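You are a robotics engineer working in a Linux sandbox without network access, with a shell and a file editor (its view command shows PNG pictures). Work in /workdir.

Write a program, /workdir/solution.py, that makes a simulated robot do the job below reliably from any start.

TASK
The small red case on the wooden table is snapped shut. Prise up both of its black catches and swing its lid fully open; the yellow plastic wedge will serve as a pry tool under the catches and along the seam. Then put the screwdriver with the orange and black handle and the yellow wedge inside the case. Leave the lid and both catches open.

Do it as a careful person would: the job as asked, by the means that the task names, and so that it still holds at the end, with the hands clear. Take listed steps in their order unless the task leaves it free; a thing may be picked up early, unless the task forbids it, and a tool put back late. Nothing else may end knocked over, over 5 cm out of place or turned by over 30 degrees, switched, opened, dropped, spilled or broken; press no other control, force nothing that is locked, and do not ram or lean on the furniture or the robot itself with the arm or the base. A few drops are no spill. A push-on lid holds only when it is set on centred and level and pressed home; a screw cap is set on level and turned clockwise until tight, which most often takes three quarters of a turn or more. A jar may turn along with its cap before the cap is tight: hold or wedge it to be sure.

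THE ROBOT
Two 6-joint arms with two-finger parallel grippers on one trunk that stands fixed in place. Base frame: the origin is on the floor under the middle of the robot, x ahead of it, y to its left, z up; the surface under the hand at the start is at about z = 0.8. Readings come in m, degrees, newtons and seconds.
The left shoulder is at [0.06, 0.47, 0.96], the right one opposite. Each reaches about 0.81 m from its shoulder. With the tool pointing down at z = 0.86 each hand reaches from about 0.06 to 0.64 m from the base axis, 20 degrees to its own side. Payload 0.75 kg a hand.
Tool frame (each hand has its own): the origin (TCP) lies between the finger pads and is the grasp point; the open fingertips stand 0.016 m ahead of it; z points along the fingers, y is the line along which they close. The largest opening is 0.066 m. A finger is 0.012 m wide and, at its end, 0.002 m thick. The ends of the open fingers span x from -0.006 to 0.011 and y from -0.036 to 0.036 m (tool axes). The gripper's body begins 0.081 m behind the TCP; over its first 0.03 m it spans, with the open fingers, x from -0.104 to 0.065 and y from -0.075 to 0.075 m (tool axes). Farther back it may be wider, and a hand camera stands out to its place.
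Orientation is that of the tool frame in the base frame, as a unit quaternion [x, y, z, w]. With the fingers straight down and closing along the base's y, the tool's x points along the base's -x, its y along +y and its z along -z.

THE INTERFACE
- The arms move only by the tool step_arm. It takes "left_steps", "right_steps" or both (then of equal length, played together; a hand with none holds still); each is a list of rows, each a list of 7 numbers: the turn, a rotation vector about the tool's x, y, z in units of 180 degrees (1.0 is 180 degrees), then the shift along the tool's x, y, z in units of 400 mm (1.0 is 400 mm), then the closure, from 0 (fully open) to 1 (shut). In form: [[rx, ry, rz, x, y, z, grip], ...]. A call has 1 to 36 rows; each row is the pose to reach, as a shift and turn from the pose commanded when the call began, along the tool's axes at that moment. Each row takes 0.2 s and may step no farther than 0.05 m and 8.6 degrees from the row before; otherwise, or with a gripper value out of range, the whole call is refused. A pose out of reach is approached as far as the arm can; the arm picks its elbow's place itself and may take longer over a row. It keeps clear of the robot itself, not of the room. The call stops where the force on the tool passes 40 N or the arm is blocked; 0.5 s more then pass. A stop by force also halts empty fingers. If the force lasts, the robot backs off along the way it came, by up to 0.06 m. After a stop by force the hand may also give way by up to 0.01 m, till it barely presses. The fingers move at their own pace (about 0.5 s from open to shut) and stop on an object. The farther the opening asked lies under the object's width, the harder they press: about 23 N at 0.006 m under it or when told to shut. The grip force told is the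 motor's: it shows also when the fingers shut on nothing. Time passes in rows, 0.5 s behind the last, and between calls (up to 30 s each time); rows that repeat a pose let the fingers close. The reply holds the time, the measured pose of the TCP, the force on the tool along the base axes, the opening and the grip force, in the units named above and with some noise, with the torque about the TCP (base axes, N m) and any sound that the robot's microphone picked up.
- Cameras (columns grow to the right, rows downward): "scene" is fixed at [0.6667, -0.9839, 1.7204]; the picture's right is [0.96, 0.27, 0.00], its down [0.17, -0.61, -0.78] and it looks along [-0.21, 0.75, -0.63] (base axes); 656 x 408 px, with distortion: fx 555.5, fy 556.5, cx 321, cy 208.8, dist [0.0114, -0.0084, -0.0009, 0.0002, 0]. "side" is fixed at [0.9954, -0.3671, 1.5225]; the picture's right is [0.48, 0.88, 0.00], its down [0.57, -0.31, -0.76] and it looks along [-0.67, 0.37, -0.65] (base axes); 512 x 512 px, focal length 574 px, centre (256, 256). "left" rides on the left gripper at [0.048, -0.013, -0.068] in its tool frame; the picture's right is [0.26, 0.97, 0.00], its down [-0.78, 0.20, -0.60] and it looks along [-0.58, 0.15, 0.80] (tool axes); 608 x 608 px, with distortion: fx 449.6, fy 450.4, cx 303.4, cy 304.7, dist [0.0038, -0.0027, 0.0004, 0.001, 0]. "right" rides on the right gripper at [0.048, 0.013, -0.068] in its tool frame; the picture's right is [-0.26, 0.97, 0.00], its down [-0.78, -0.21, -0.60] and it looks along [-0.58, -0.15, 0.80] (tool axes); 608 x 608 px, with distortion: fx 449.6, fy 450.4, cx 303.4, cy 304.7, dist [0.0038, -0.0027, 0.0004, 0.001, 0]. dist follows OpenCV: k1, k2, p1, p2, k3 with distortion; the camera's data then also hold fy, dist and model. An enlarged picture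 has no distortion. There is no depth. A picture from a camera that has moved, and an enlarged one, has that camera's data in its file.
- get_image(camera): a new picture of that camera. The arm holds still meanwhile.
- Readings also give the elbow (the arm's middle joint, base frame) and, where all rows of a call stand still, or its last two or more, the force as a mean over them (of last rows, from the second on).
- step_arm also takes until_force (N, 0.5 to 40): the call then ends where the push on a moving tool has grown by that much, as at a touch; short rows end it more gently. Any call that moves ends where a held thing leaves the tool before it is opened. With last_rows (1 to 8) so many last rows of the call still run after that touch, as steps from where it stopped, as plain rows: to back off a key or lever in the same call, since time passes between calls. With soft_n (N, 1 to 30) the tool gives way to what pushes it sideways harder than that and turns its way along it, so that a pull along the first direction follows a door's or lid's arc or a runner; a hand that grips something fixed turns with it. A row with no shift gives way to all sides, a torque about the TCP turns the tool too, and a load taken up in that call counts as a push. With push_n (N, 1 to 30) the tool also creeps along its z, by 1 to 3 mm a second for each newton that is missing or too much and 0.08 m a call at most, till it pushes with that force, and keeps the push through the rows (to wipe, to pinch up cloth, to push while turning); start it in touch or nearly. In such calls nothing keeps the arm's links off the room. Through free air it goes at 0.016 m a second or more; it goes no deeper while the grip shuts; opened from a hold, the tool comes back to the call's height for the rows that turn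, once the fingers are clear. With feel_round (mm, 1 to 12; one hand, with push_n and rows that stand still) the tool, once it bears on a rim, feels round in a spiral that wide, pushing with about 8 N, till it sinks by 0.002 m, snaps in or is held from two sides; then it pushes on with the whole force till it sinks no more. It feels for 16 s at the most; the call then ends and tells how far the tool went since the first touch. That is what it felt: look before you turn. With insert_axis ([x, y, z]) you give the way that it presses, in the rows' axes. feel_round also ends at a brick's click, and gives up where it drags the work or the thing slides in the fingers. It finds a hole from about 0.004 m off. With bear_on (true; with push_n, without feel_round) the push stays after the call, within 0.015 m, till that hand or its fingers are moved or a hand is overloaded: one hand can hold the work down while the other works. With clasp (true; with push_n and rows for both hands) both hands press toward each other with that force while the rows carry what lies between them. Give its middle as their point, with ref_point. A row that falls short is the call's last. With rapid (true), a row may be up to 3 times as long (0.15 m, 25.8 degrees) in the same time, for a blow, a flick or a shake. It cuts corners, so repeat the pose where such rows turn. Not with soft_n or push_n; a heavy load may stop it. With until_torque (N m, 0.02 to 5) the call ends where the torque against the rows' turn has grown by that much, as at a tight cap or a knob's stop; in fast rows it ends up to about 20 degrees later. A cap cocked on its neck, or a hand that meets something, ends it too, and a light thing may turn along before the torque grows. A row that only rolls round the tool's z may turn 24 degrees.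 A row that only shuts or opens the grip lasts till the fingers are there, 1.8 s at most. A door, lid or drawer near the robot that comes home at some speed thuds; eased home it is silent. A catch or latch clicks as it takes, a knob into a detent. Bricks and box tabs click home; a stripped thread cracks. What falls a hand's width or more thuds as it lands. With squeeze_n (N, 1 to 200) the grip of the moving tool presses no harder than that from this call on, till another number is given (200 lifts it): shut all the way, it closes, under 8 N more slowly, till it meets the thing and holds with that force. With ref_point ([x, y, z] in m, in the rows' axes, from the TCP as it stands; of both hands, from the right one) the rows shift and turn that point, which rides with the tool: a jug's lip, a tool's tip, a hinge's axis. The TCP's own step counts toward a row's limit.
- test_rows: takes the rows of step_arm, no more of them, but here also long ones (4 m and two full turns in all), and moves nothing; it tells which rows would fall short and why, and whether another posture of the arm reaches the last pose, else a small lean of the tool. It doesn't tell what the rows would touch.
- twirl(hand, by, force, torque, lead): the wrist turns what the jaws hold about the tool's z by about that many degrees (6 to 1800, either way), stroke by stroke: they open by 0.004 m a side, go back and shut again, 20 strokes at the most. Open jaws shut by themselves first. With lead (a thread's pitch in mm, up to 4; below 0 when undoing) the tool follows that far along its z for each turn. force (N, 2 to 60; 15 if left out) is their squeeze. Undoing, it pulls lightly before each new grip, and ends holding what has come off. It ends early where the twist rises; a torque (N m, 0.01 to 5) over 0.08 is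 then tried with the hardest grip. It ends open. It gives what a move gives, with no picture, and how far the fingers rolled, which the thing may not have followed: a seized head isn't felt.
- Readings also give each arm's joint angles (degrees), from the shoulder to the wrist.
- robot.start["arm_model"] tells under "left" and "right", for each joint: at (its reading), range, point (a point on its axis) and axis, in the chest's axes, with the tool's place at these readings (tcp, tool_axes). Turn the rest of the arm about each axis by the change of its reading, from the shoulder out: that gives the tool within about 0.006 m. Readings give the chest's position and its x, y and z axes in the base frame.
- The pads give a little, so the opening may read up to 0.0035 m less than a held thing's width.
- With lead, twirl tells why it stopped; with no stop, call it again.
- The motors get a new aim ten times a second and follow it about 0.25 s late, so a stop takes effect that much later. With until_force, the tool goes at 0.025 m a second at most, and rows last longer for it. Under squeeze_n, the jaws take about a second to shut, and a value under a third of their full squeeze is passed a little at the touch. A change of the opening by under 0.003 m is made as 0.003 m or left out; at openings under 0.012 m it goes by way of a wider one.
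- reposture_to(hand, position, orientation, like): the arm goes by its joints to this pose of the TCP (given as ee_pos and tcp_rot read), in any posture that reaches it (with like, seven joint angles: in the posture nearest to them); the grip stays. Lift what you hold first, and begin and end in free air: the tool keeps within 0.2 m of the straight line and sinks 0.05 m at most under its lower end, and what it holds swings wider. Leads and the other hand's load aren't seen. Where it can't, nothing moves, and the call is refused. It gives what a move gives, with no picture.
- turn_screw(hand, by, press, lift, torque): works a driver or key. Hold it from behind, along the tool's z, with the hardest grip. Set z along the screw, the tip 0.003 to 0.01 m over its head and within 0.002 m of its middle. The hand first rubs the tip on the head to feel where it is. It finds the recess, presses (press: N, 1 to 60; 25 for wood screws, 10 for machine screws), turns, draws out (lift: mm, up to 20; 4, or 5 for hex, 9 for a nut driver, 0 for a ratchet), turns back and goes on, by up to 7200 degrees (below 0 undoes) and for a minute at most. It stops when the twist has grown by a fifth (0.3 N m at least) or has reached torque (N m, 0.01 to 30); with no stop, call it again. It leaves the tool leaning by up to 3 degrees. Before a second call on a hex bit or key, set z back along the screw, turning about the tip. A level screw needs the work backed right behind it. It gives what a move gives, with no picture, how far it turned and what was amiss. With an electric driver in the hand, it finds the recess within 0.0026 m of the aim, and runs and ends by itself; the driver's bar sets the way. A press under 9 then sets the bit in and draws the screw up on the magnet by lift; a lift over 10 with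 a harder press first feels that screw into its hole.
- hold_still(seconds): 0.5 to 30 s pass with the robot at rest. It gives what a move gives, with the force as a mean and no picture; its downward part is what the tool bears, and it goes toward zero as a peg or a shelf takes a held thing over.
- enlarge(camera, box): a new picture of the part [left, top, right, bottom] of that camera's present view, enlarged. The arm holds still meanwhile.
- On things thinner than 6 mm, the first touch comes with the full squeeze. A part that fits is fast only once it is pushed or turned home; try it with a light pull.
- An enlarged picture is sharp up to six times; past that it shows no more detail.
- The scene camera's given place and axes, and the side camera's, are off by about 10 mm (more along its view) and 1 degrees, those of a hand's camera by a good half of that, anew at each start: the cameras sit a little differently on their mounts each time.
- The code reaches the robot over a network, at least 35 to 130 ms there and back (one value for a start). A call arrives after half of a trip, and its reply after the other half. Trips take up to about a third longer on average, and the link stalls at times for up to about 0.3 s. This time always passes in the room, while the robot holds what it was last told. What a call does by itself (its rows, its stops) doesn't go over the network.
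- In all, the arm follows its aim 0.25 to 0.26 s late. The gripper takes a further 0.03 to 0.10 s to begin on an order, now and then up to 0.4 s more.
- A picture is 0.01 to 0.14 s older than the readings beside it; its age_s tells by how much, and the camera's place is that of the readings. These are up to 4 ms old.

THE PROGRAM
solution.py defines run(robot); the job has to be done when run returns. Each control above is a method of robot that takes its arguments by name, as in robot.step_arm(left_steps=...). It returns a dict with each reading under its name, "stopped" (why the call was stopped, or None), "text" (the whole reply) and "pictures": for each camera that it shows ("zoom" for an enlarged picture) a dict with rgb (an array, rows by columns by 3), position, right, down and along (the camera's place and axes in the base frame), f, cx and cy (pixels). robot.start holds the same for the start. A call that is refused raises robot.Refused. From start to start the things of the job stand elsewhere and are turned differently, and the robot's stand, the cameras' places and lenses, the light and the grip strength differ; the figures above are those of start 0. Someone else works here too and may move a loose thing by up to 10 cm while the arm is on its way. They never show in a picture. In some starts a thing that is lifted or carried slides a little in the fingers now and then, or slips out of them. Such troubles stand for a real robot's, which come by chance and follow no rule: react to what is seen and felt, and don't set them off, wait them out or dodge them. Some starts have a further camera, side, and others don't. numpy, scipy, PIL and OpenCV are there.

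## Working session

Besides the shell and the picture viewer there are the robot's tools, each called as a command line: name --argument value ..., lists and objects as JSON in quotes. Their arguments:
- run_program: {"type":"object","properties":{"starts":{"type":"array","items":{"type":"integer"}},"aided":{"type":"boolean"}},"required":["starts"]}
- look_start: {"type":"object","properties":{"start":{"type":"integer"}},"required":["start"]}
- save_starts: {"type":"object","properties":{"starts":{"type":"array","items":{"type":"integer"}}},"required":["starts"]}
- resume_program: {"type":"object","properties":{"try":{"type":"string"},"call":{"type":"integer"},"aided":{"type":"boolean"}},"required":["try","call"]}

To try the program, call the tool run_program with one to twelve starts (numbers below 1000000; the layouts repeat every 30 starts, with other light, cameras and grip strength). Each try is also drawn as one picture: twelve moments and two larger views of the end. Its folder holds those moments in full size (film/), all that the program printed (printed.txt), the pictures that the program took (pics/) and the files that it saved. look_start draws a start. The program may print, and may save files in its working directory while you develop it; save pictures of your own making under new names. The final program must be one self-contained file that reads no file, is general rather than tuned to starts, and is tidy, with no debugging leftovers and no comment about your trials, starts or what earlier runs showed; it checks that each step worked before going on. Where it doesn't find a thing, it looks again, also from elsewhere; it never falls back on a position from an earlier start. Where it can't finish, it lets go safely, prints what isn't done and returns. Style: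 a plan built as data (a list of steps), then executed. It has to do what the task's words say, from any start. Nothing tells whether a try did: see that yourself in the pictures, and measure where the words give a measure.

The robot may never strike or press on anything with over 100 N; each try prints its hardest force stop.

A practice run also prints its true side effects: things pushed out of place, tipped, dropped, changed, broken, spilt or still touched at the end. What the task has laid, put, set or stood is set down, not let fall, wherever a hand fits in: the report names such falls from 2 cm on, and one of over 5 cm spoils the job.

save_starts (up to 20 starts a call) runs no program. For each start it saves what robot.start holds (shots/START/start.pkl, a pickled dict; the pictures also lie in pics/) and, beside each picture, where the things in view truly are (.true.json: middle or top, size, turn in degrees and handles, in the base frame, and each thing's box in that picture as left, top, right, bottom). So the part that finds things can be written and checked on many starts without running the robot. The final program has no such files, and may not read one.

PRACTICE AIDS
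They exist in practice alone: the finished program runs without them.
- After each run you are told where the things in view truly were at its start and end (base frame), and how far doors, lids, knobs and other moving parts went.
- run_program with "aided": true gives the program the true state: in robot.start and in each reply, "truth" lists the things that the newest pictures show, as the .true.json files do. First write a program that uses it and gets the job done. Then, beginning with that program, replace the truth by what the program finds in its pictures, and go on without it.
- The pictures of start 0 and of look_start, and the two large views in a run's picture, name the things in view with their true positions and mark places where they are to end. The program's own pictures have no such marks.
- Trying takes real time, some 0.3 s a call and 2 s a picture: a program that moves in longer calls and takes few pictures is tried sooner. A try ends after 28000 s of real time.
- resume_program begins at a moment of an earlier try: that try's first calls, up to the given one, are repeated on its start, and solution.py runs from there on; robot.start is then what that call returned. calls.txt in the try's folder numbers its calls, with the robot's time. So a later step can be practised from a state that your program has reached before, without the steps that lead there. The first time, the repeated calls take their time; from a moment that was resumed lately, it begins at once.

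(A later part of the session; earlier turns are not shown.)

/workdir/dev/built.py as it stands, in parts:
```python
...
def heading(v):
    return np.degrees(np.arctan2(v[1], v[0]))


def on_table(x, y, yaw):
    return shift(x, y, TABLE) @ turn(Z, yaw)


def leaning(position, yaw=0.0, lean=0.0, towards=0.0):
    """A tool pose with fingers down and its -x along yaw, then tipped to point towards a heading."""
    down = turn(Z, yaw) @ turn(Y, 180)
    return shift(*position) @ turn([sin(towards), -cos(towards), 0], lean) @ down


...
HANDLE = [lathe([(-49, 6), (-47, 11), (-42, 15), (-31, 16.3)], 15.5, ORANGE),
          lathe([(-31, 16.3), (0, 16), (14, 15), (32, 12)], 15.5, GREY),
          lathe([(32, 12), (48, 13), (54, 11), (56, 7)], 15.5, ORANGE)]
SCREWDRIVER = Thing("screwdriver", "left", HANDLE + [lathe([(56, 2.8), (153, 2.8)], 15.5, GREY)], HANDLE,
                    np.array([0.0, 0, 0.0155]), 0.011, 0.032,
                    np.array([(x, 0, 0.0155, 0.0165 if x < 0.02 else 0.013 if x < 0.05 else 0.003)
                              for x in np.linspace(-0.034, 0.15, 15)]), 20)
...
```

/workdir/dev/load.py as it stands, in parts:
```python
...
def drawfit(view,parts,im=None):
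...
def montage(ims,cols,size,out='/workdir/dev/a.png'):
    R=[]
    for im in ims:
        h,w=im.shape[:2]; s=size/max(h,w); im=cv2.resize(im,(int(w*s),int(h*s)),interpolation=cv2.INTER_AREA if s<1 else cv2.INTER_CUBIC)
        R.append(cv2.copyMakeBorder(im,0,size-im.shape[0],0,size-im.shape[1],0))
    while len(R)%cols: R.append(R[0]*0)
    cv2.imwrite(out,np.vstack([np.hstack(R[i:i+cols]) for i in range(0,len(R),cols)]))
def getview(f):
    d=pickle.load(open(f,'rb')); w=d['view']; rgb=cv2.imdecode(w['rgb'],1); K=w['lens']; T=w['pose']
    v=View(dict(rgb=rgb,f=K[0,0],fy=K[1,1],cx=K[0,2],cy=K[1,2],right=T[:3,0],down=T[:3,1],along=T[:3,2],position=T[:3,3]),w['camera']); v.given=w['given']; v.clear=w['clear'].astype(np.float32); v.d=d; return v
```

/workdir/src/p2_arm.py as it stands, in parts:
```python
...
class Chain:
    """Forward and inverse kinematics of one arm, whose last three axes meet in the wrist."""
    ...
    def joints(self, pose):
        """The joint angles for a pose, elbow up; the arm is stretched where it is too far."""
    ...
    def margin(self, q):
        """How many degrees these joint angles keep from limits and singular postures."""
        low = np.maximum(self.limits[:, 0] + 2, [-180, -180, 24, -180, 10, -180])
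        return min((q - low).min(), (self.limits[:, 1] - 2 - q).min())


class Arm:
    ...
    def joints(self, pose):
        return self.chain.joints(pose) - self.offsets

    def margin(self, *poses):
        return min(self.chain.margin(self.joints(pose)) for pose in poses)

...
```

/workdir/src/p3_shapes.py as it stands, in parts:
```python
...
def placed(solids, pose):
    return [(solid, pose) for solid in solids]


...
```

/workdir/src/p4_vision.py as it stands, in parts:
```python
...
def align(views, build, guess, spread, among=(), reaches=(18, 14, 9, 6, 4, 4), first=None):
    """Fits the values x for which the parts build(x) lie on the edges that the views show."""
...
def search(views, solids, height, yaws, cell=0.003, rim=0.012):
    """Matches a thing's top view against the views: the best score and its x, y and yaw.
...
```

```bash
cd /workdir; cat src/p7_job.py; cat dev/harness.py; cat solution.py; cat dev/load.py
```

```text
# ---------------------------------------------------------------- the job

# Views for calibration: the tool's yaw, lean and its heading (both from the arm's bearing), distance.
CALIBRATION_VIEWS = [(-140, 45, 15, 0.28), (-70, 15, -35, 0.25), (0, -10, 0, 0.30),
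                     (65, 25, 45, 0.30), (115, 35, -25, 0.24), (150, 55, 0, 0.30)]
INSIDE = np.array([[-0.088, -0.119], [0.09, 0.12]])         # corners in the case's frame
BESIDE = np.array([[-0.08, 0.15], [0.16, 0.3]])
IN_FRONT = np.array([[-0.15, -0.05], [-0.11, 0.05]])
SWEPT = [block((-160, -94), (-100, 100), (0, 75), GREY), block((-190, -94), (-40, 20), (0, 75), GREY)]


class Job(Hands):
    def survey(self):
        world = self.world
        views = [world.look(camera) for camera in world.slots]
        if not world.search_case(views):
            raise Trouble("the case is not in sight")
        for view in views:
            view.pose = world.camera_pose(view, world.state)
            world.sight_case(view)

    def calibrate(self, side):
        arm, world, found = self.arms[side], self.world, 0
        self.park(self.left if side == "right" else self.right)
        for yaw, lean, towards, distance in CALIBRATION_VIEWS:
            target = apply(world.case, [0, 0, 0.05])
            bearing = arm.bearing(target)
            view = self.look_at(arm, target, bearing + yaw, lean, bearing + towards, distance)
            found += view is not None and world.sight_case(view)
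        self.park(arm)
        if found < 4:
            raise Trouble(f"the {side} arm could not be calibrated")

    def check_case(self, view, but=None):
        """Makes sure that the case is where it is thought to be, or else looks for it again."""
        world = self.world
        if view is None or not world.sight_case(view, but):
            world.doubt_case(0.04, 10)
            for camera in world.fixed:
                world.sight_case(world.look(camera), but)
            raise Trouble("the case is not where it was")
        return view

    def clear_way(self):
        """Lays the screwdriver beside the case if it is where the catches or the wedge will go."""
        def in_the_way():
            balls = moved(SCREWDRIVER.balls, shift(z=0.02) @ self.find(SCREWDRIVER))
            return room_from(balls, placed(SWEPT, self.world.case)) < 0.002

        if "left" in self.held or in_the_way():
            target = apply(self.world.case, [0, 0.12, 0])
            views = [self.look_at(self.left, target, yaw, 25, yaw - 180, 0.36) for yaw in (100, 160)]
            spots = self.free_spots(SCREWDRIVER, [view for view in views if view], BESIDE, 0, IN_FRONT)
            if "left" not in self.held:
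                self.take(SCREWDRIVER, spots)
            self.lay(SCREWDRIVER, spots)
            if in_the_way():
                raise Trouble("the screwdriver is in the way of the catches")
        self.park(self.left)

    def have_wedge(self):
        if "right" not in self.held:
            self.take(WEDGE)

    def tip_in_case(self):
        return (inv(self.world.case) @ self.right.pose @ self.held["right"][1])[:3, 3]

    # ------------------------------------------------------------ catches

    def prying(self, side, way, angle, back=0.0, up=0.0):
        """The right tool's pose with a corner of the wedge's tip under the hook of a catch at an angle."""
        tilt, roll, yaw = way
        tilt, roll = max(tilt, 15 + 0.375 * angle), roll * (1 - angle / 160)
        place = apply(opened(side, angle), [-0.088 - 0.006 * min(1, angle / 20), 0, 0.068 - angle * 5e-5])
        corner = shift(*place + [back, -0.011 * cos(roll), up]) @ turn(Z, yaw) @ turn(X, roll)
        wedge = corner @ turn(Z, 180) @ turn(Y, tilt) @ shift(y=-0.011)
        return self.world.case @ wedge @ inv(self.held["right"][1])

    def choose_pry(self, side):
        """The wedge's tilt, roll and yaw: as square to the catch as the arm's reach allows."""
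        ways = sorted(product((25, 30, 35), range(0, 50, 5), (0, 10, 20)),
                      key=lambda way: way[0] + way[1] + 0.7 * way[2])
        for elbow, way in product((55, 45, 35, 26), ways):
            poses = [self.prying(side, way, angle, 0.012) for angle in (0, 40, 80)]
            if self.right.joints(poses[0])[2] > elbow and self.right.margin(*poses) > 2:
                return way
        raise Trouble(f"the {side} catch is out of reach")

    def choose_press(self, side, avoid):
        """A pose of the left hand with both fingertips on the lid, as near the catch's line as can be."""
        arm, scenery = self.left, self.world.scenery()
        options = product(np.linspace(-0.045, 0.075, 7), np.linspace(-0.1, 0.1, 11), (15, 28, 40),
                          range(-140, -20, 20), (0, 180))
        options = sorted(options, key=lambda o: abs(o[1] - CATCH_Y[side]) - 0.2 * o[0] + o[2] / 4000)
        for x, y, lean, towards, flip in options:
            tips = np.array([x, y]) + np.outer([1, -1], [sin(towards), -cos(towards)]) * 0.034
            if (np.abs(tips) > [0.082, 0.114]).any():
                continue
            pose = leaning((x, y, LID_TOP + 0.003 * sin(lean)), towards + flip, lean, towards)
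            pose = self.world.case @ pose @ shift(z=-FINGERTIP)
            q = arm.joints(pose)
            if q[2] > 42 and arm.chain.margin(q) > 2:
                balls = arm.balls(pose, WIDEST)
                if room_between(balls, avoid) > 0.015 and room_from(balls[6:], scenery) > 0.006:
                    return pose
        raise Trouble("the left hand finds no place to hold the case down")

    def brace(self, hold, pull):
        """Presses the case down, and sideways against the wedge's pull, where the arm is softest."""
        sideways = turn(Z, self.left.bearing(hold[:3, 3]))[:3, 1]
        self.left.press(hold, pull * sideways - 21 * Z, FINGERTIP * Z)

    def snap_catch(self, side, way, hold):
        """Pushes the tip under the hook, harder and harder until the catch gives."""
        arm, tip = self.right, self.held["right"][1][:3, 3]
        along = -apply(turn(Z, self.world.state[2]) @ turn(Y, 5 - way[0]), X)
        arm.line(self.prying(side, way, 0, 0.01, 0.002), self.prying(side, way, 0, 0, 0.002),
                 step=0.004, push=(2 * along, tip))
        start, first = arm.pose, self.tip_in_case()
        for force in range(6, 33, 3):
            if force > 12:
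                self.brace(hold, force / 2 - 2)
            arm.press(start, force * along, tip, sliding=True)
            slid = gap(self.left.pose, hold)[0]
            if slid > 0.012:
                raise Trouble("the case slides")
            if first[0] - self.tip_in_case()[0] > 0.008 + 1.5 * slid:
                return
        raise Trouble(f"the {side} catch does not give")

    def look_at_catch(self, side):
        arm, world = self.right, self.world
        target = apply(world.case, [-0.115, CATCH_Y[side], 0.05])
        view = self.look_at(arm, target, 180, 35, arm.bearing(target) / 2, 0.26, (0.3, -0.42))
        world.read_angle([self.check_case(view, side)], side)
        return world.angles[side]

    def open_catch(self, side):
        arm, world = self.right, self.world
        self.have_wedge()
        angle = self.look_at_catch(side)
        if angle > 68:
            return
        self.check_hold(WEDGE)
        way = self.choose_pry(side)
        ready = self.prying(side, way, 0, 0.03, 0.025)
        arc = [self.prying(side, way, a) for a in (0, 20, 50, 80)]
        hold = self.choose_press(side, np.vstack([self.balls(arm, pose) for pose in [ready] + arc]))
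        self.travel(arm, ready)
        self.left.closure = 0
        self.travel(self.left, shift(0, 0.02, 0.05) @ hold)
        self.left.settle(shift(z=0.015) @ hold)
        self.left.line(shift(z=-0.002) @ hold, step=0.005)
        hold, way_out = self.left.pose, [ready]
        try:
            self.brace(hold, 4)
            world.sight_case(world.look("right"))
            self.check_hold(WEDGE)
            arm.settle(self.prying(side, way, 0, 0.018, 0.007))
            way_out = [self.prying(side, way, 0, 0.018, 0.007), ready]
            if angle < 10:
                self.snap_catch(side, way, hold)
            arc = [self.prying(side, way, a) for a in np.arange(max(angle - 10, 20), 89, 4)]
            arm.line(*arc, step=0.01, rest=5)
            way_out = [self.prying(side, way, 75, 0.008, 0.012), self.prying(side, way, 70, 0.01, 0.06)]
        finally:
            arm.line(*way_out, free=True)
            self.left.press(hold, -0.1 * Z, FINGERTIP * Z)
            self.left.line(shift(z=0.03) @ hold, shift(0, 0.03, 0.06) @ hold, free=True)
        self.park(self.left)
        if self.look_at_catch(side) <= 68:
            raise Trouble(f"the {side} catch is not open")

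    # ------------------------------------------------------------ lid

    def lifting(self, way, angle, back=0.0, up=0.0):
        """The right tool's pose with a corner of the wedge's tip under the lip of the lid at an angle.

        As the lid comes upright, the wedge's underside takes over and pushes the lid's rim.
        """
        pitch, yaw = min(15 + 1.5 * angle, way[0]), way[1] * min(1, angle / 80)
        slant = angle + np.degrees(np.arctan2(sin(pitch), cos(pitch) * cos(yaw)))
        aside = 0.0108 * np.tan(np.radians(np.clip(slant - 90, 0, 65)))
        place = apply(opened("lid", angle), [-0.092 - aside - back, -0.025, 0.052 + up])
        wedge = shift(*place) @ turn(Z, yaw) @ turn(Y, -pitch) @ shift(y=0.011)
        return self.world.case @ wedge @ inv(self.held["right"][1])

    def choose_lift(self):
        """The wedge's last pitch and yaw: as square to the lid as the arm's reach allows."""
        for elbow, way in product(ELBOWS, sorted(product((55, 62, 70), (10, 20, 30, 40)), key=sum)):
            poses = [self.lifting(way, angle) for angle in (0, 30, 60, 85, 106)]
            if min(self.right.joints(pose)[2] for pose in poses) > elbow and self.right.margin(*poses) > 2:
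                return way
        raise Trouble("the lid is out of reach")

    def look_at_lid(self):
        views = [self.world.look(camera) for camera in self.world.fixed]
        self.world.read_angle(views, "lid")
        return self.world.angles["lid"]

    def open_lid(self):
        arm, world = self.right, self.world
        self.have_wedge()
        self.park(arm)
        angle = self.look_at_lid()
        if angle > 98:
            return
        angle *= angle > 5
        self.check_case(self.look_at(arm, apply(world.case, [-0.09, 0, 0.05]), 0, -5, 0, 0.28, (0.1, -0.45)))
        way = self.choose_lift()
        self.travel(arm, shift(z=0.05) @ self.lifting(way, angle, 0.03, -0.008))
        self.check_hold(WEDGE)
        arm.line(self.lifting(way, angle, 0.03, -0.008), free=True)
        arm.settle(self.lifting(way, angle, 0.016, -0.008))
        arm.line(self.lifting(way, angle, 0, -0.008), step=0.004)
        arm.line(*[self.lifting(way, a) for a in np.linspace(angle, 106, 36)], step=0.012)
        world.angles["lid"] = WIDE_OPEN["lid"]
        arm.line(shift(-0.08, -0.03, 0.01) @ arm.pose, free=True)
        self.park(arm)
        if self.look_at_lid() <= 98:
            raise Trouble("the lid is not open")

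    # ------------------------------------------------------------ putting away

    def look_inside(self, arm):
        target, views = apply(self.world.case, [0, 0, FLOOR]), []
        for yaw in (-20, 20):
            bearing = arm.bearing(target)
            at = (0.3, -0.42) if arm.side in self.held else (0, -0.15)
            views.append(self.check_case(self.look_at(arm, target, 180 + bearing / 2 + yaw, 35, bearing / 2, 0.3, at)))
        return views

    def is_inside(self, thing):
        balls = moved(thing.balls, inv(self.world.case) @ self.find(thing))
        return (balls[:, :2] > INSIDE[0]).all() and (balls[:, :2] < INSIDE[1]).all()

    def put_inside(self, thing):
        arm = self.arms[thing.side]
        self.park(self.left if arm is self.right else self.right)
        spots = self.free_spots(thing, self.look_inside(arm), INSIDE, FLOOR, INSIDE)
        if arm.side in self.held:
            self.check_hold(thing)
        else:
            self.take(thing, spots)
        self.lay(thing, spots)
        if not self.is_inside(thing):
            raise Trouble(f"the {thing.name} is not inside")
        self.park(arm)

    def back_off(self):
        """After trouble: lets go of what is not properly held, and lifts both hands clear."""
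        for side, arm in self.arms.items():
            if side in self.held and arm.opening < self.held[side][0].width - 0.008:
                del self.held[side]
            if side not in self.held:
                arm.open_to(min(WIDEST, max(0.04, arm.opening + 0.008)))
            if self.room(arm, arm.pose) < 0.03:
                arm.line(shift(z=0.06) @ arm.pose @ shift(z=-0.02), free=True)
        self.park(*self.arms.values())


PLAN = [("find the case", Job.survey),
        ("calibrate the left arm", Job.calibrate, "left"),
        ("calibrate the right arm", Job.calibrate, "right"),
        ("clear the way of the catches", Job.clear_way),
        ("take the wedge", Job.have_wedge),
        ("prise up the right catch", Job.open_catch, "right"),
        ("prise up the left catch", Job.open_catch, "left"),
        ("swing the lid open", Job.open_lid),
        ("put the screwdriver inside", Job.put_inside, SCREWDRIVER),
        ("put the wedge inside", Job.put_inside, WEDGE)]
"""dev only: builds src/*.py, logs calls and fits, saves the job's state before each step for resuming."""
import sys,glob,pickle,os,time,importlib,traceback,json,copy
import numpy as np, cv2
sys.path.insert(0,'/workdir/dev')
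np.set_printoptions(precision=3,suppress=True,linewidth=190)
def build():
    open('built.py','w').write(''.join(open(f).read() for f in sorted(glob.glob('/workdir/src/p*.py'))))
    sys.path.insert(0,os.getcwd()); sys.modules.pop('built',None); importlib.invalidate_caches(); return importlib.import_module('built')
class Proxy:
    def __init__(s,robot,n=0): s.robot=robot; s.start=robot.start; s.Refused=robot.Refused; s.n=n; s.truth={}; s.last=robot.start; s.note(robot.start); s.pics=[]
    def note(s,r):
        t=r.get('truth') or []
        for x in (t if isinstance(t,list) else t['things']): s.truth[x['name']]=x
    def __getattr__(s,k):
        if k.startswith('__'): raise AttributeError(k)
        def call(**a):
            r=getattr(s.robot,k)(**a); s.n+=1; s.note(r)
            if k!='get_image': open('texts.txt','a').write(f'--- {s.n} {k} '+str({x:(np.round(v[-1],4).tolist(),len(v)) if x.endswith('steps') else v for x,v in a.items()})+'\n'+'\n'.join(l for l in r['text'].split('\n') if not l.startswith(('truth','chest')))[:1800]+'\n')
            if 'time' in r and 'left_ee_pos' in r: s.last=r
            return r
        return call
def state(P):
    t=P.truth
    if not t: return ''
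    g=lambda n:t.get(n,{}).get('now')
    c=t.get('bit case',{})
    return f"L{g('bit case left catch')} R{g('bit case right catch')} lid{g('bit case lid')} case{c.get('centre',[0]*3)[:2]} {c.get('yaw')}".replace('-0.0 ','0 ')
def drawfit(B,view,parts,among=()):
    im=view.rgb[:,:,::-1].copy(); m=(view.clear==0).astype(np.uint8); cv2.drawContours(im,cv2.findContours(m,cv2.RETR_LIST,cv2.CHAIN_APPROX_NONE)[0],-1,(255,80,0),1)
    o=B.Outline(view,parts,among)
    if len(o.at):
        f,sure,seen=o.snap(4); d=np.abs(((f-o.at)*o.out).sum(1))
        for u,w,r,s in zip(o.at,sure,d,seen):
            cv2.circle(im,tuple(int(v*16) for v in np.clip(u,-999,2000)),22,(0,255,0) if w>.3 and r<2 else (255,0,255) if s else (255,200,0),-1,cv2.LINE_AA,4)
    return im
def patch(B,P):
    os.makedirs('fits',exist_ok=True); os.makedirs('views',exist_ok=True); cnt=[0]
    oa=B.align
    def align(views,build,guess,spread,*a,**k):
        f=oa(views,build,guess,spread,*a,**k); cnt[0]+=1; who=sys._getframe(1).f_code.co_name
        if not getattr(B,'QUIET',0):
            print(f'    fit#{cnt[0]} {who} {views[0].camera}@{P.n} found {f.found} share {f.share:.2f} x',f.x)
            cv2.imwrite(f'fits/{cnt[0]:03d}.jpg',drawfit(B,views[0],build(f.x),*a[:1]))
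        return f
    B.align=align
    osr=B.search
    def search(views,solids,*a,**k):
        r=osr(views,solids,*a,**k); print('    search',[v.camera for v in views],len(solids),round(r[0],2),r[1]); return r
    B.search=search
    ol=B.World.learn
    def learn(self,view,seen,info):
        e,sl=self.predict(view,self.state); su=B.to_vector(seen@B.inv(e)); n=B.inv(info+np.eye(6))+np.diag(self.SIGHTING_ERRORS**2); a=np.array([-.05,0,.065])
        chi=su@np.linalg.solve(sl@self.doubt@sl.T+n,su); ol(self,view,seen,info)
        print('    learn innov',((B.apply(seen,a)-B.apply(e,a))*1000).round(1),np.degrees(su[:3]).round(1),'chi',round(chi),'case',self.state[:3].round(4))
    B.World.learn=learn
    ora=B.World.read_angle
    def read_angle(self,views,part):
        r=ora(self,views,part); print('    angle',part,self.angles[part],state(P),'|',' '.join(f'{v*100:.0f}' for v in self.scores.values())); cnt[0]+=1
        cv2.imwrite(f'fits/{cnt[0]:03d}.jpg',drawfit(B,views[0],B.case_parts(self.case,self.angles))); return r
    B.World.read_angle=read_angle
    olook=B.World.look
    def look(self,camera,*a,**k):
        v=olook(self,camera,*a,**k); w=copy.copy(v); w.colour=w.light=None; w.clear=v.clear.astype(np.uint8); w.rgb=cv2.imencode('.png',v.rgb)[1]
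        pickle.dump(dict(view=vars(w),truth=P.truth,state=self.state,angles=dict(self.angles),held={k:T for k,(t,T) in self.held.items()},tools={h:a.pose for h,a in self.arms.items()},opening={h:a.opening for h,a in self.arms.items()},mount={h:self.mount(h) for h in self.arms}),open(f'views/{P.n:03d}_{camera}.pkl','wb'))
        return v
    B.World.look=look
    of=B.Arm.follow
    def follow(self,path,*a,**k):
        r=of(self,path,*a,**k); T=self.chain.pose(path[-1]+self.offsets); M=self.pose
        extra={x:v for x,v in P.last.items() if (x in('stopped','heard') or 'reach' in x or 'slip' in x) and v}
        print(f'  [{P.n}] t{P.last["time"]:.0f} {self.side[0]} n{len(path)} to',T[:3,3],'err',((M[:3,3]-T[:3,3])*1000).round(1),'dq',(self.q-path[-1]).round(1),'F',self.force.round(),f'op{self.opening*1000:.1f}',state(P),extra or '')
        if getattr(B,'LAGS',0): print('       q',self.q.round(),'effort',self.effort.round(1),'aim-likely',(self.chain.joints(self.aim)-self.likely_aim()).round(1),'fr',self.friction[:,:3].round(1).ravel())
        return r
    B.Arm.follow=follow
    op=B.Arm.press
    def press(self,pose,force,*a,**k):
        r=op(self,pose,force,*a,**k); M=self.pose
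        extra={x:v for x,v in P.last.items() if (x in('stopped','heard') or 'reach' in x or 'slip' in x) and v}
        print(f'  [{P.n}] t{P.last["time"]:.0f} {self.side[0]} press',np.round(force,1),'off',((M[:3,3]-pose[:3,3])*1000).round(1),'FL',np.round(P.last['left_wrist_force']),'FR',np.round(P.last['right_wrist_force']),f'op{self.opening*1000:.1f}',state(P),extra or '')
        return r
    B.Arm.press=press
def save(job,P,name):
    j=copy.deepcopy(job,{id(P):None}); pickle.dump((j,P.n),open(f'state_{name}.pkl','wb'))
def run(robot,resume=None,plan=None,flags={},tries=3,last=99):
    out=open('out.txt','w',buffering=1); keep=sys.stdout; sys.stdout=out; t0=time.time()
    try:
        B=build(); vars(B).update(flags); P=Proxy(robot); patch(B,P); first=0
        if resume:
            job,P.n=pickle.load(open(f'/workdir/runs/{resume[0]}/state_{resume[1]}.pkl','rb')); first=resume[2] if len(resume)>2 else resume[1] if isinstance(resume[1],int) else 0
            w=job.world; w.robot=P
            for a in job.arms.values(): a.robot=P; a.both=job.arms
            if not hasattr(w,'lying'): w.lying={}; w.held['right']=(B.WEDGE,w.held['right'][1]); job.grasped={'right':B.inv(B.leaning((-.048,0,.0165)))}
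            for d in (w.held,w.lying):
                for k,(t,T) in d.items(): d[k]=(B.WEDGE if t.name=='wedge' else B.SCREWDRIVER,T)
        else: job=B.Job(P)
        B.PROXY=P; B.SAVE=lambda name:(save(job,P,name),print(f'== saved {name} at call {P.n}'))
        steps=list(enumerate(B.PLAN))[first:last]
        if plan is not None: steps=[(first+i,s) for i,s in enumerate(plan)]
        for i,step in steps:
            save(job,P,i); print(f'== step {i} {step[0] if not callable(step) else step.__name__} at call {P.n}, t {P.last["time"]:.0f} real {time.time()-t0:.0f}s')
            if callable(step): step(job,B,P); continue
            for k in range(tries):
                try: step[1](job,*step[2:]); break
                except B.Trouble as e:
                    where=[f'{f.name}:{f.lineno}' for f in traceback.extract_tb(e.__traceback__) if 'built' in f.filename]
                    print(f'!! step {i} call {P.n}:',e,where); print(f'!! step {i} call {P.n}:',str(e)[:60],file=keep); job.back_off()
            else: print('GAVE UP at',step[0],file=keep); print('GAVE UP'); break
        save(job,P,i+1); print(f'== end {i+1} at call {P.n}, real {time.time()-t0:.0f}s')
    except Exception: traceback.print_exc(file=out); print(traceback.format_exc()[-300:],file=keep)
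    finally: sys.stdout=keep
import sys; sys.path.insert(0,'/workdir/dev')
import harness, numpy as np
def peek(job,B,P):
    R,L,W=job.right,job.left,job.world; sh=B.shift
    W.angles['lid']=105
    R.line(sh(-.08,-.05,0)@R.pose); job.park(R); W.look('scene'); W.look('side')
    t=B.apply(W.case,[0,0,.02])
    for yaw,lean,tow,d in ((180,35,0,.27),(140,40,-30,.25),(-90,25,-60,.25),(0,-10,0,.3)):
        p=job.viewpoint(L,t,yaw,lean,tow,d)
        if p is not None: L.swing(p); W.sight_case(W.look('left'))
    s=P.truth['cross screwdriver']; print(s); t=np.array(s['centre']); y=s['yaw']
    for yaw,lean,tow,d in ((y,0,0,.25),(y-90,10,-40,.22),(y+180,35,y,.22),(y+90,10,-40,.22),(y+180,10,y,.16)):
        p=job.viewpoint(L,t,yaw,lean,tow,d)
        if p is not None: L.swing(p); W.look('left')
    print([v for k,v in P.truth.items() if 'inside' in k or 'driver bit' in k])
    job.park(L)
def run(robot): harness.run(robot,resume=('018_start6',7),plan=[peek])
import glob,pickle,json,time,sys
exec(compile(''.join(open(f).read() for f in sorted(glob.glob('/workdir/src/p*.py'))),'/workdir/dev/built.py','exec'))
open('/workdir/dev/built.py','w').write(''.join(open(f).read() for f in sorted(glob.glob('/workdir/src/p*.py'))))
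np.set_printoptions(precision=3,suppress=True,linewidth=170)
def readpose(r,h): return frame(Rotation.from_quat(r[h+'_tcp_rot']).as_matrix(),r[h+'_ee_pos'])
def drawfit(view,parts,im=None):
    if im is None:
        im=view.rgb[:,:,::-1].copy(); im[view.clear==0]=im[view.clear==0]//2+np.array([60,0,0],np.uint8)
    o=Outline(view,parts)
    if len(o.at):
        f,sure,seen=o.snap(4); d=np.abs(((f-o.at)*o.out).sum(1))
        for u,w,r,s in zip(o.at,sure,d,seen):
            cv2.circle(im,tuple(int(v*16) for v in np.clip(u,-999,2000)),20,(0,255,0) if w>.3 and r<2 else (255,0,255) if s else (255,200,0),-1,cv2.LINE_AA,4)
    return im
def montage(ims,cols,size,out='/workdir/dev/a.png'):
    R=[]
    for im in ims:
        h,w=im.shape[:2]; s=size/max(h,w); im=cv2.resize(im,(int(w*s),int(h*s)),interpolation=cv2.INTER_AREA if s<1 else cv2.INTER_CUBIC)
        R.append(cv2.copyMakeBorder(im,0,size-im.shape[0],0,size-im.shape[1],0))
    while len(R)%cols: R.append(R[0]*0)
    cv2.imwrite(out,np.vstack([np.hstack(R[i:i+cols]) for i in range(0,len(R),cols)]))
def getview(f):
    d=pickle.load(open(f,'rb')); w=d['view']; rgb=cv2.imdecode(w['rgb'],1); K=w['lens']; T=w['pose']
    v=View(dict(rgb=rgb,f=K[0,0],fy=K[1,1],cx=K[0,2],cy=K[1,2],right=T[:3,0],down=T[:3,1],along=T[:3,2],position=T[:3,3]),w['camera']); v.given=w['given']; v.clear=w['clear'].astype(np.float32); v.d=d; return v
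```

```bash
cd /workdir; cat dev/t15.py; ls runs; ls shots; cat dev/vw.py dev/mont.py
```

```text
from load import *
import types
vs=[getview(f'runs/019_start6/views/{c}_left.pkl') for c in (140,142)]
H=types.SimpleNamespace(world=types.SimpleNamespace(case=on_table(*vs[0].d['state'][:3])))
for th in (SCREWDRIVER,WEDGE):
    t=time.time(); sp=Hands.free_spots(H,th,vs,INSIDE,FLOOR,INSIDE); print(len(sp),time.time()-t)
    print([(round(p[0,3]*1000),round(p[1,3]*1000),round(heading(p[:3,0]))) for p in sp[:40]])
for c in (148,150,152,155,158):
    v=getview(f'runs/019_start6/views/{c}_left.pkl'); t=time.time()
    r=search([v],HANDLE,lambda a:.016,range(0,360,12)); t1=time.time()-t
    f=align([v],lambda x:placed(SCREWDRIVER.solids,on_table(*x)),r[1],[.02,.02,15],(),(26,18,14,9,6,4))
    print(c,r,round(t1,2),f.found,round(f.share,2),f.x,apply(on_table(*f.x),[.056,0,0]))
002_start0
003_start13
003_start15
003_start6
004_start6
005_start6
006_start6
007_start6
008_start6
009_start1
009_start2
009_start3
010_start1
011_start6
012_start6
013_start6
014_start6
015_start6
016_start6
017_start6
018_start6
019_start6
0
1
10
11
12
13
14
15
16
17
18
19
2
3
4
5
6
7
8
9
import sys,pickle,cv2,numpy as np,glob
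# usage: vw.py run cols size call... : montage of saved views
run,cols,size=sys.argv[1],int(sys.argv[2]),int(sys.argv[3]); R=[]
for c in sys.argv[4:]:
    for f in sorted(glob.glob(f'/workdir/runs/{run}*/views/{int(c):03d}_*.pkl')):
        im=cv2.imdecode(pickle.load(open(f,'rb'))['view']['rgb'],1)[:,:,::-1]; h,w=im.shape[:2]; s=size/max(h,w)
        im=cv2.resize(im,(int(w*s),int(h*s)),interpolation=cv2.INTER_AREA if s<1 else cv2.INTER_CUBIC); cv2.putText(im,f.split('/')[-1][:-4],(4,14),0,.5,(0,255,0),1)
        R.append(cv2.copyMakeBorder(im,0,size-im.shape[0],0,size-im.shape[1],0))
while len(R)%cols: R.append(R[0]*0)
cv2.imwrite('/workdir/dev/a.png',np.vstack([np.hstack(R[i:i+cols]) for i in range(0,len(R),cols)]))
import sys, cv2, numpy as np
# usage: mont.py out cols size files...
out,cols,size=sys.argv[1],int(sys.argv[2]),int(sys.argv[3])
ims=[]
for f in sys.argv[4:]:
    im=cv2.imread(f); h,w=im.shape[:2]; s=size/max(h,w); im=cv2.resize(im,(int(w*s),int(h*s)),interpolation=cv2.INTER_AREA if s<1 else cv2.INTER_CUBIC)
    cv2.putText(im,f.split('/')[-1][:-4],(4,14),0,0.5,(0,255,0),1)
    ims.append(im)
H=max(i.shape[0] for i in ims); W=max(i.shape[1] for i in ims)
ims=[cv2.copyMakeBorder(i,0,H-i.shape[0],0,W-i.shape[1],0) for i in ims]
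while len(ims)%cols: ims.append(np.zeros_like(ims[0]))
cv2.imwrite(out,np.vstack([np.hstack(ims[i:i+cols]) for i in range(0,len(ims),cols)]))
```

```bash
cd /workdir; cat > dev/t16.py <<'E'
from load import *
ims=[]
for c in (148,150,152,155,158):
    v=getview(f'runs/019_start6/views/{c}_left.pkl')
    r=search([v],HANDLE,lambda a:.016,range(0,360,12))
    f=align([v],lambda x:placed(SCREWDRIVER.solids,on_table(*x)),r[1],[.02,.02,15],(),(26,18,14,9,6,4))
    print(c,r,f.found,round(f.share,2),f.x)
    im=drawfit(v,placed(SCREWDRIVER.solids,on_table(*f.x)))
    ims.append(im)
montage(ims,3,600)
E
PYTHONPATH=dev python dev/t16.py
```

```text
Traceback (most recent call last):
  File "/workdir/dev/t16.py", line 1, in <module>
    from load import *
  File "/workdir/dev/load.py", line 2, in <module>
    exec(compile(''.join(open(f).read() for f in sorted(glob.glob('/workdir/src/p*.py'))),'/workdir/dev/built.py','exec'))
    ~~~~^^^^^^^^^^^^^^^^^^^^^^^^^^^^^^^^^^^^^^^^^^^^^^^^^^^^^^^^^^^^^^^^^^^^^^^^^^^^^^^^^^^^^^^^^^^^^^^^^^^^^^^^^^^^^^^^^^
  File "/workdir/dev/built.py", line 10, in <module>
    import cv2
ModuleNotFoundError: No module named 'cv2'
```

View /workdir/dev/a.png

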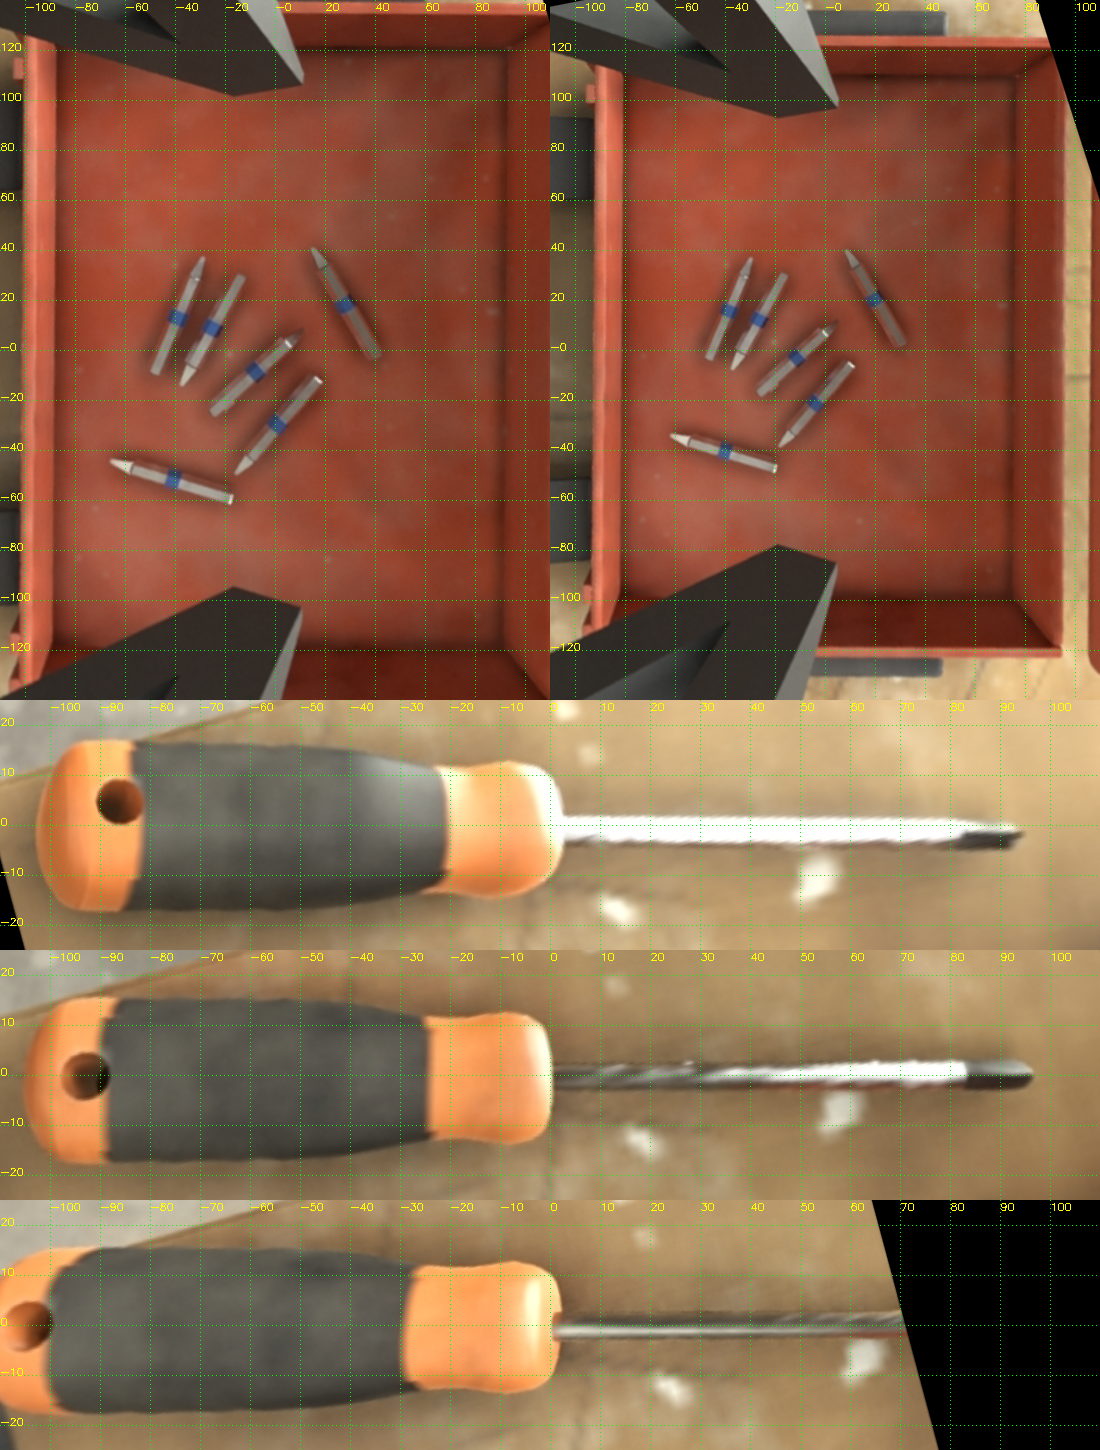

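```bash
cd /workdir; python dev/t16.py
```

```text
148 (np.float32(0.53168666), array([  0.276,   0.22 , 336.   ])) 82 0.6 [  0.276   0.221 343.801]
150 (np.float32(0.4318746), array([  0.276,   0.22 , 168.   ])) 26 0.45 [  0.275   0.222 161.382]
152 (np.float32(0.6850837), array([  0.27 ,   0.223, 348.   ])) 94 0.63 [  0.272   0.222 344.48 ]
155 (np.float32(0.48043045), array([  0.273,   0.22 , 168.   ])) 11 0.18 [  0.275   0.22  163.93 ]
158 (np.float32(0.66470516), array([  0.267,   0.223, 348.   ])) 71 0.59 [  0.273   0.222 344.713]
```

View /workdir/dev/a.png

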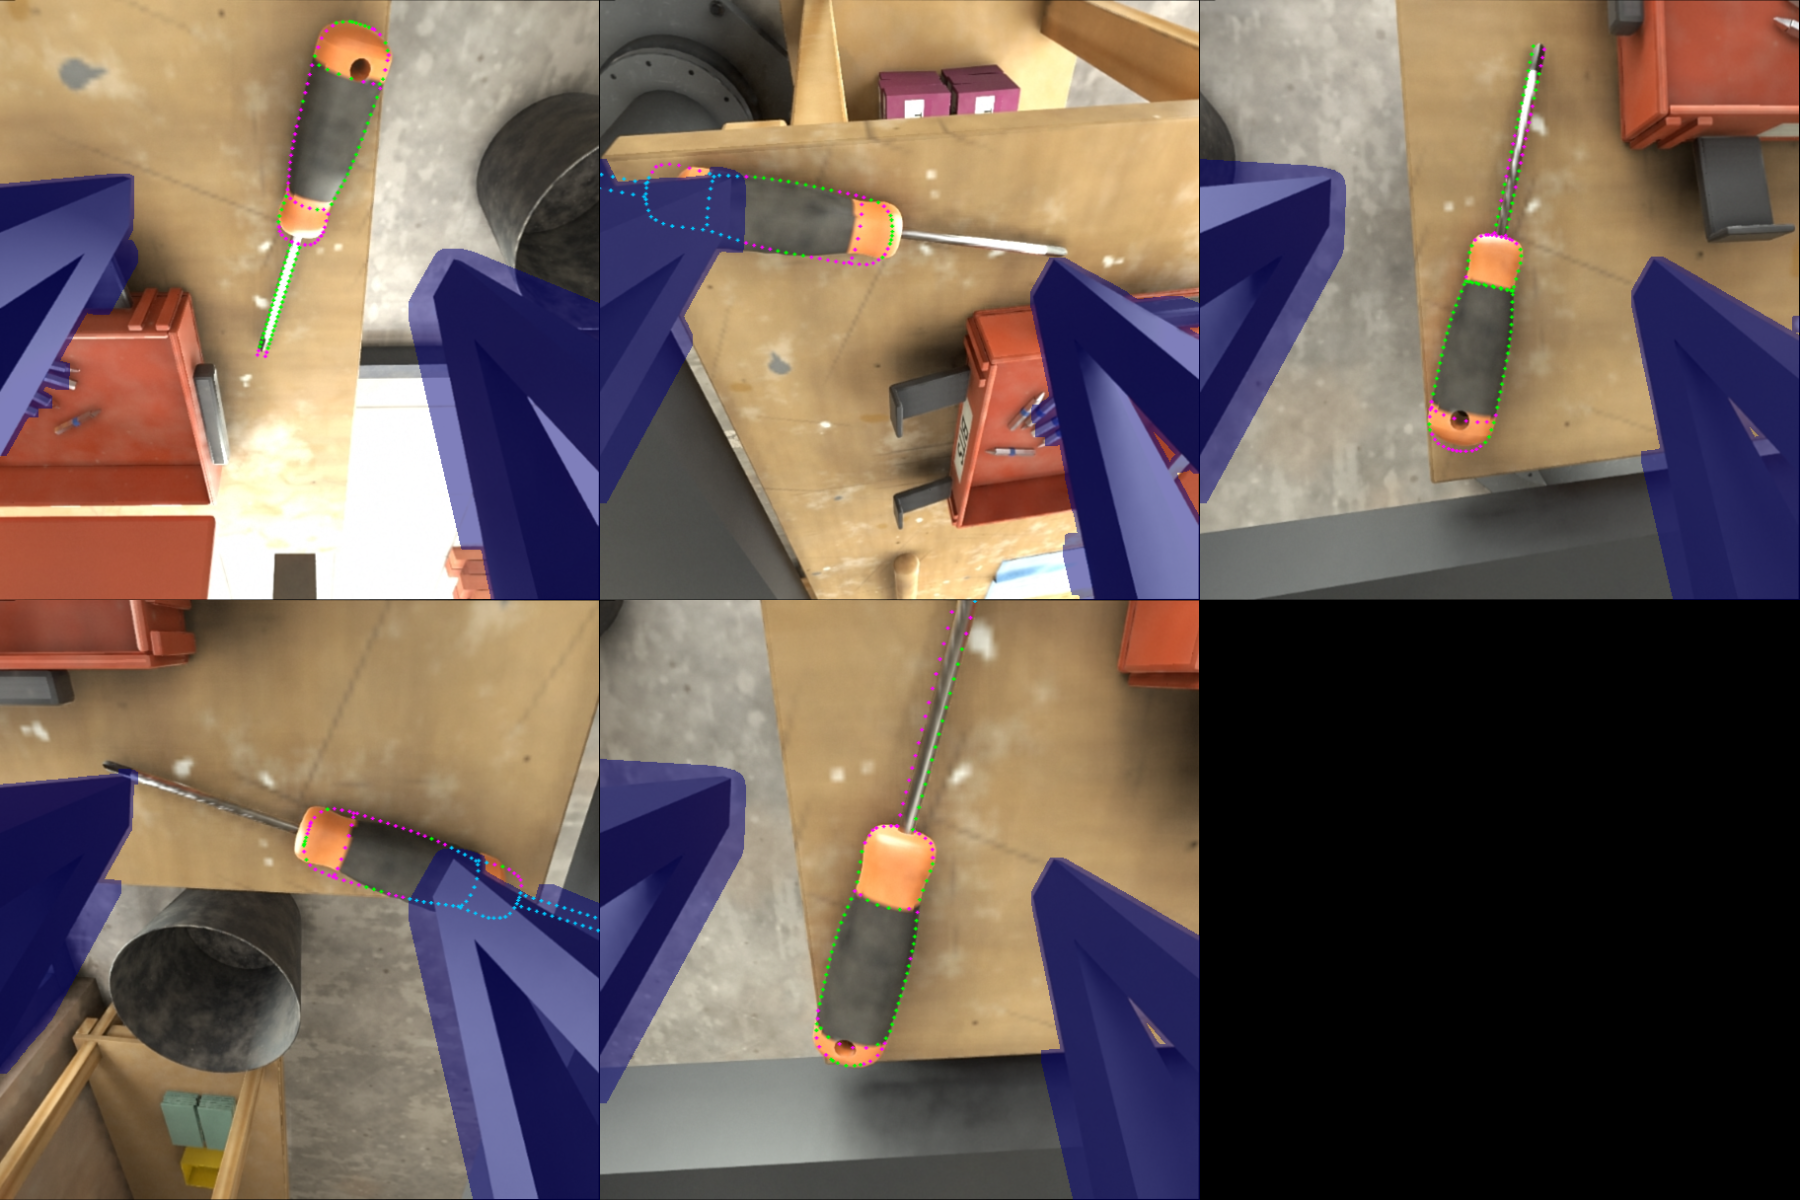

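```bash
cd /workdir; cat > dev/t17.py <<'E'
from load import *
st=pickle.load(open('shots/6/start.pkl','rb'))
for s in ('left','right'):
    c=Chain(st,s); print(c.limits.T, c.shoulder)
    for yaw in (0,45,90,135,180,225,270,315):
        p=np.array([.4,.2*(1 if s=='left' else -1),.9]); q=c.joints(leaning(p,yaw)); print(yaw,heading(p-c.shoulder).round(),q.round(),round(c.margin(q)))
for i in range(20):
    T=json.load(open(f'shots/{i}/pics/000_scene.true.json')); T=T if isinstance(T,list) else T['things']
    d={t['name']:t for t in T}
    print(i,*[(n[:5],np.round(d[n]['centre'][:2],3).tolist(),round(d[n]['yaw'])) for n in d if n in('bit case','cross screwdriver') or 'wedge' in n])
E
python dev/t17.py
```

```text
[[-175. -104.    2. -175. -105. -175.]
 [ 175.   70.  178.  175.  126.  175.]] [0.06 0.47 0.96]
0 -38.0 [38. 20. 94.  0. 66. 38.] 48
45 -38.0 [38. 20. 94.  0. 66. 83.] 48
90 -38.0 [ 38.  20.  94.   0.  66. 128.] 45
135 -38.0 [ 38.  20.  94.   0.  66. 173.] 0
180 -38.0 [  38.   20.   94.   -0.   66. -142.] 31
225 -38.0 [ 38.  20.  94.  -0.  66. -97.] 48
270 -38.0 [ 38.  20.  93.  -0.  66. -52.] 48
315 -38.0 [38. 20. 93. -0. 66. -7.] 48
[[-175. -104.    2. -175. -105. -175.]
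 [ 175.   70.  178.  175.  126.  175.]] [ 0.06 -0.47  0.96]
0 38.0 [38. 20. 94.  0. 66. 38.] 48
45 38.0 [38. 20. 94. -0. 66. -7.] 48
90 38.0 [ 38.  20.  94.  -0.  66. -52.] 48
135 38.0 [ 38.  20.  94.  -0.  66. -97.] 48
180 38.0 [  38.   20.   94.   -0.   66. -142.] 31
225 38.0 [ 38.  20.  94.   0.  66. 173.] 0
270 38.0 [ 38.  20.  94.   0.  66. 128.] 45
315 38.0 [38. 20. 94.  0. 66. 83.] 48
0 ('cross', [0.535, 0.223], 175) ('tile ', [0.48, -0.31], -7) ('bit c', [0.513, -0.02], -90)
1 ('cross', [0.333, 0.174], 86) ('tile ', [0.38, -0.203], -136) ('bit c', [0.47, -0.004], -90)
2 ('cross', [0.363, 0.267], 173) ('tile ', [0.576, -0.19], 63) ('bit c', [0.52, 0.046], -90)
3 ('cross', [0.336, 0.206], 59) ('tile ', [0.442, -0.394], 83) ('bit c', [0.47, -0.06], -90)
4 ('cross', [0.283, 0.128], -68) ('tile ', [0.438, -0.432], 96) ('bit c', [0.47, -0.112], -90)
5 ('cross', [0.509, 0.251], 15) ('tile ', [0.447, -0.154], -125) ('bit c', [0.47, 0.042], -90)
6 ('cross', [0.327, 0.207], -16) ('tile ', [0.327, -0.179], 116) ('bit c', [0.47, 0.008], -90)
7 ('cross', [0.298, 0.225], -153) ('tile ', [0.271, -0.165], -37) ('bit c', [0.428, -0.02], -90)
8 ('cross', [0.544, 0.256], -13) ('tile ', [0.436, -0.245], 44) ('bit c', [0.47, 0.008], -90)
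9 ('cross', [0.327, 0.238], 134) ('tile ', [0.522, -0.283], -177) ('bit c', [0.457, -0.02], -90)
10 ('cross', [0.553, 0.254], -13) ('tile ', [0.466, -0.207], -77) ('bit c', [0.47, 0.041], -90)
11 ('cross', [0.47, 0.276], 170) ('tile ', [0.313, -0.158], 125) ('bit c', [0.52, 0.027], -90)
12 ('cross', [0.491, 0.276], 10) ('tile ', [0.351, -0.203], 50) ('bit c', [0.47, 0.019], -90)
13 ('cross', [0.436, 0.237], -142) ('tile ', [0.555, -0.199], -9) ('bit c', [0.511, -0.02], -90)
14 ('cross', [0.33, 0.252], -158) ('tile ', [0.513, -0.233], 16) ('bit c', [0.47, 0.018], -90)
15 ('cross', [0.44, 0.236], -169) ('tile ', [0.329, -0.252], 170) ('bit c', [0.47, -0.005], -90)
16 ('cross', [0.605, 0.217], 162) ('tile ', [0.524, -0.202], 162) ('bit c', [0.521, -0.02], -90)
17 ('cross', [0.358, 0.252], 155) ('tile ', [0.489, -0.187], -114) ('bit c', [0.47, 0.013], -90)
18 ('cross', [0.338, 0.216], -134) ('tile ', [0.316, -0.258], -59) ('bit c', [0.518, -0.02], -90)
19 ('cross', [0.416, 0.209], -166) ('tile ', [0.254, -0.194], -163) ('bit c', [0.422, -0.07], -90)
```

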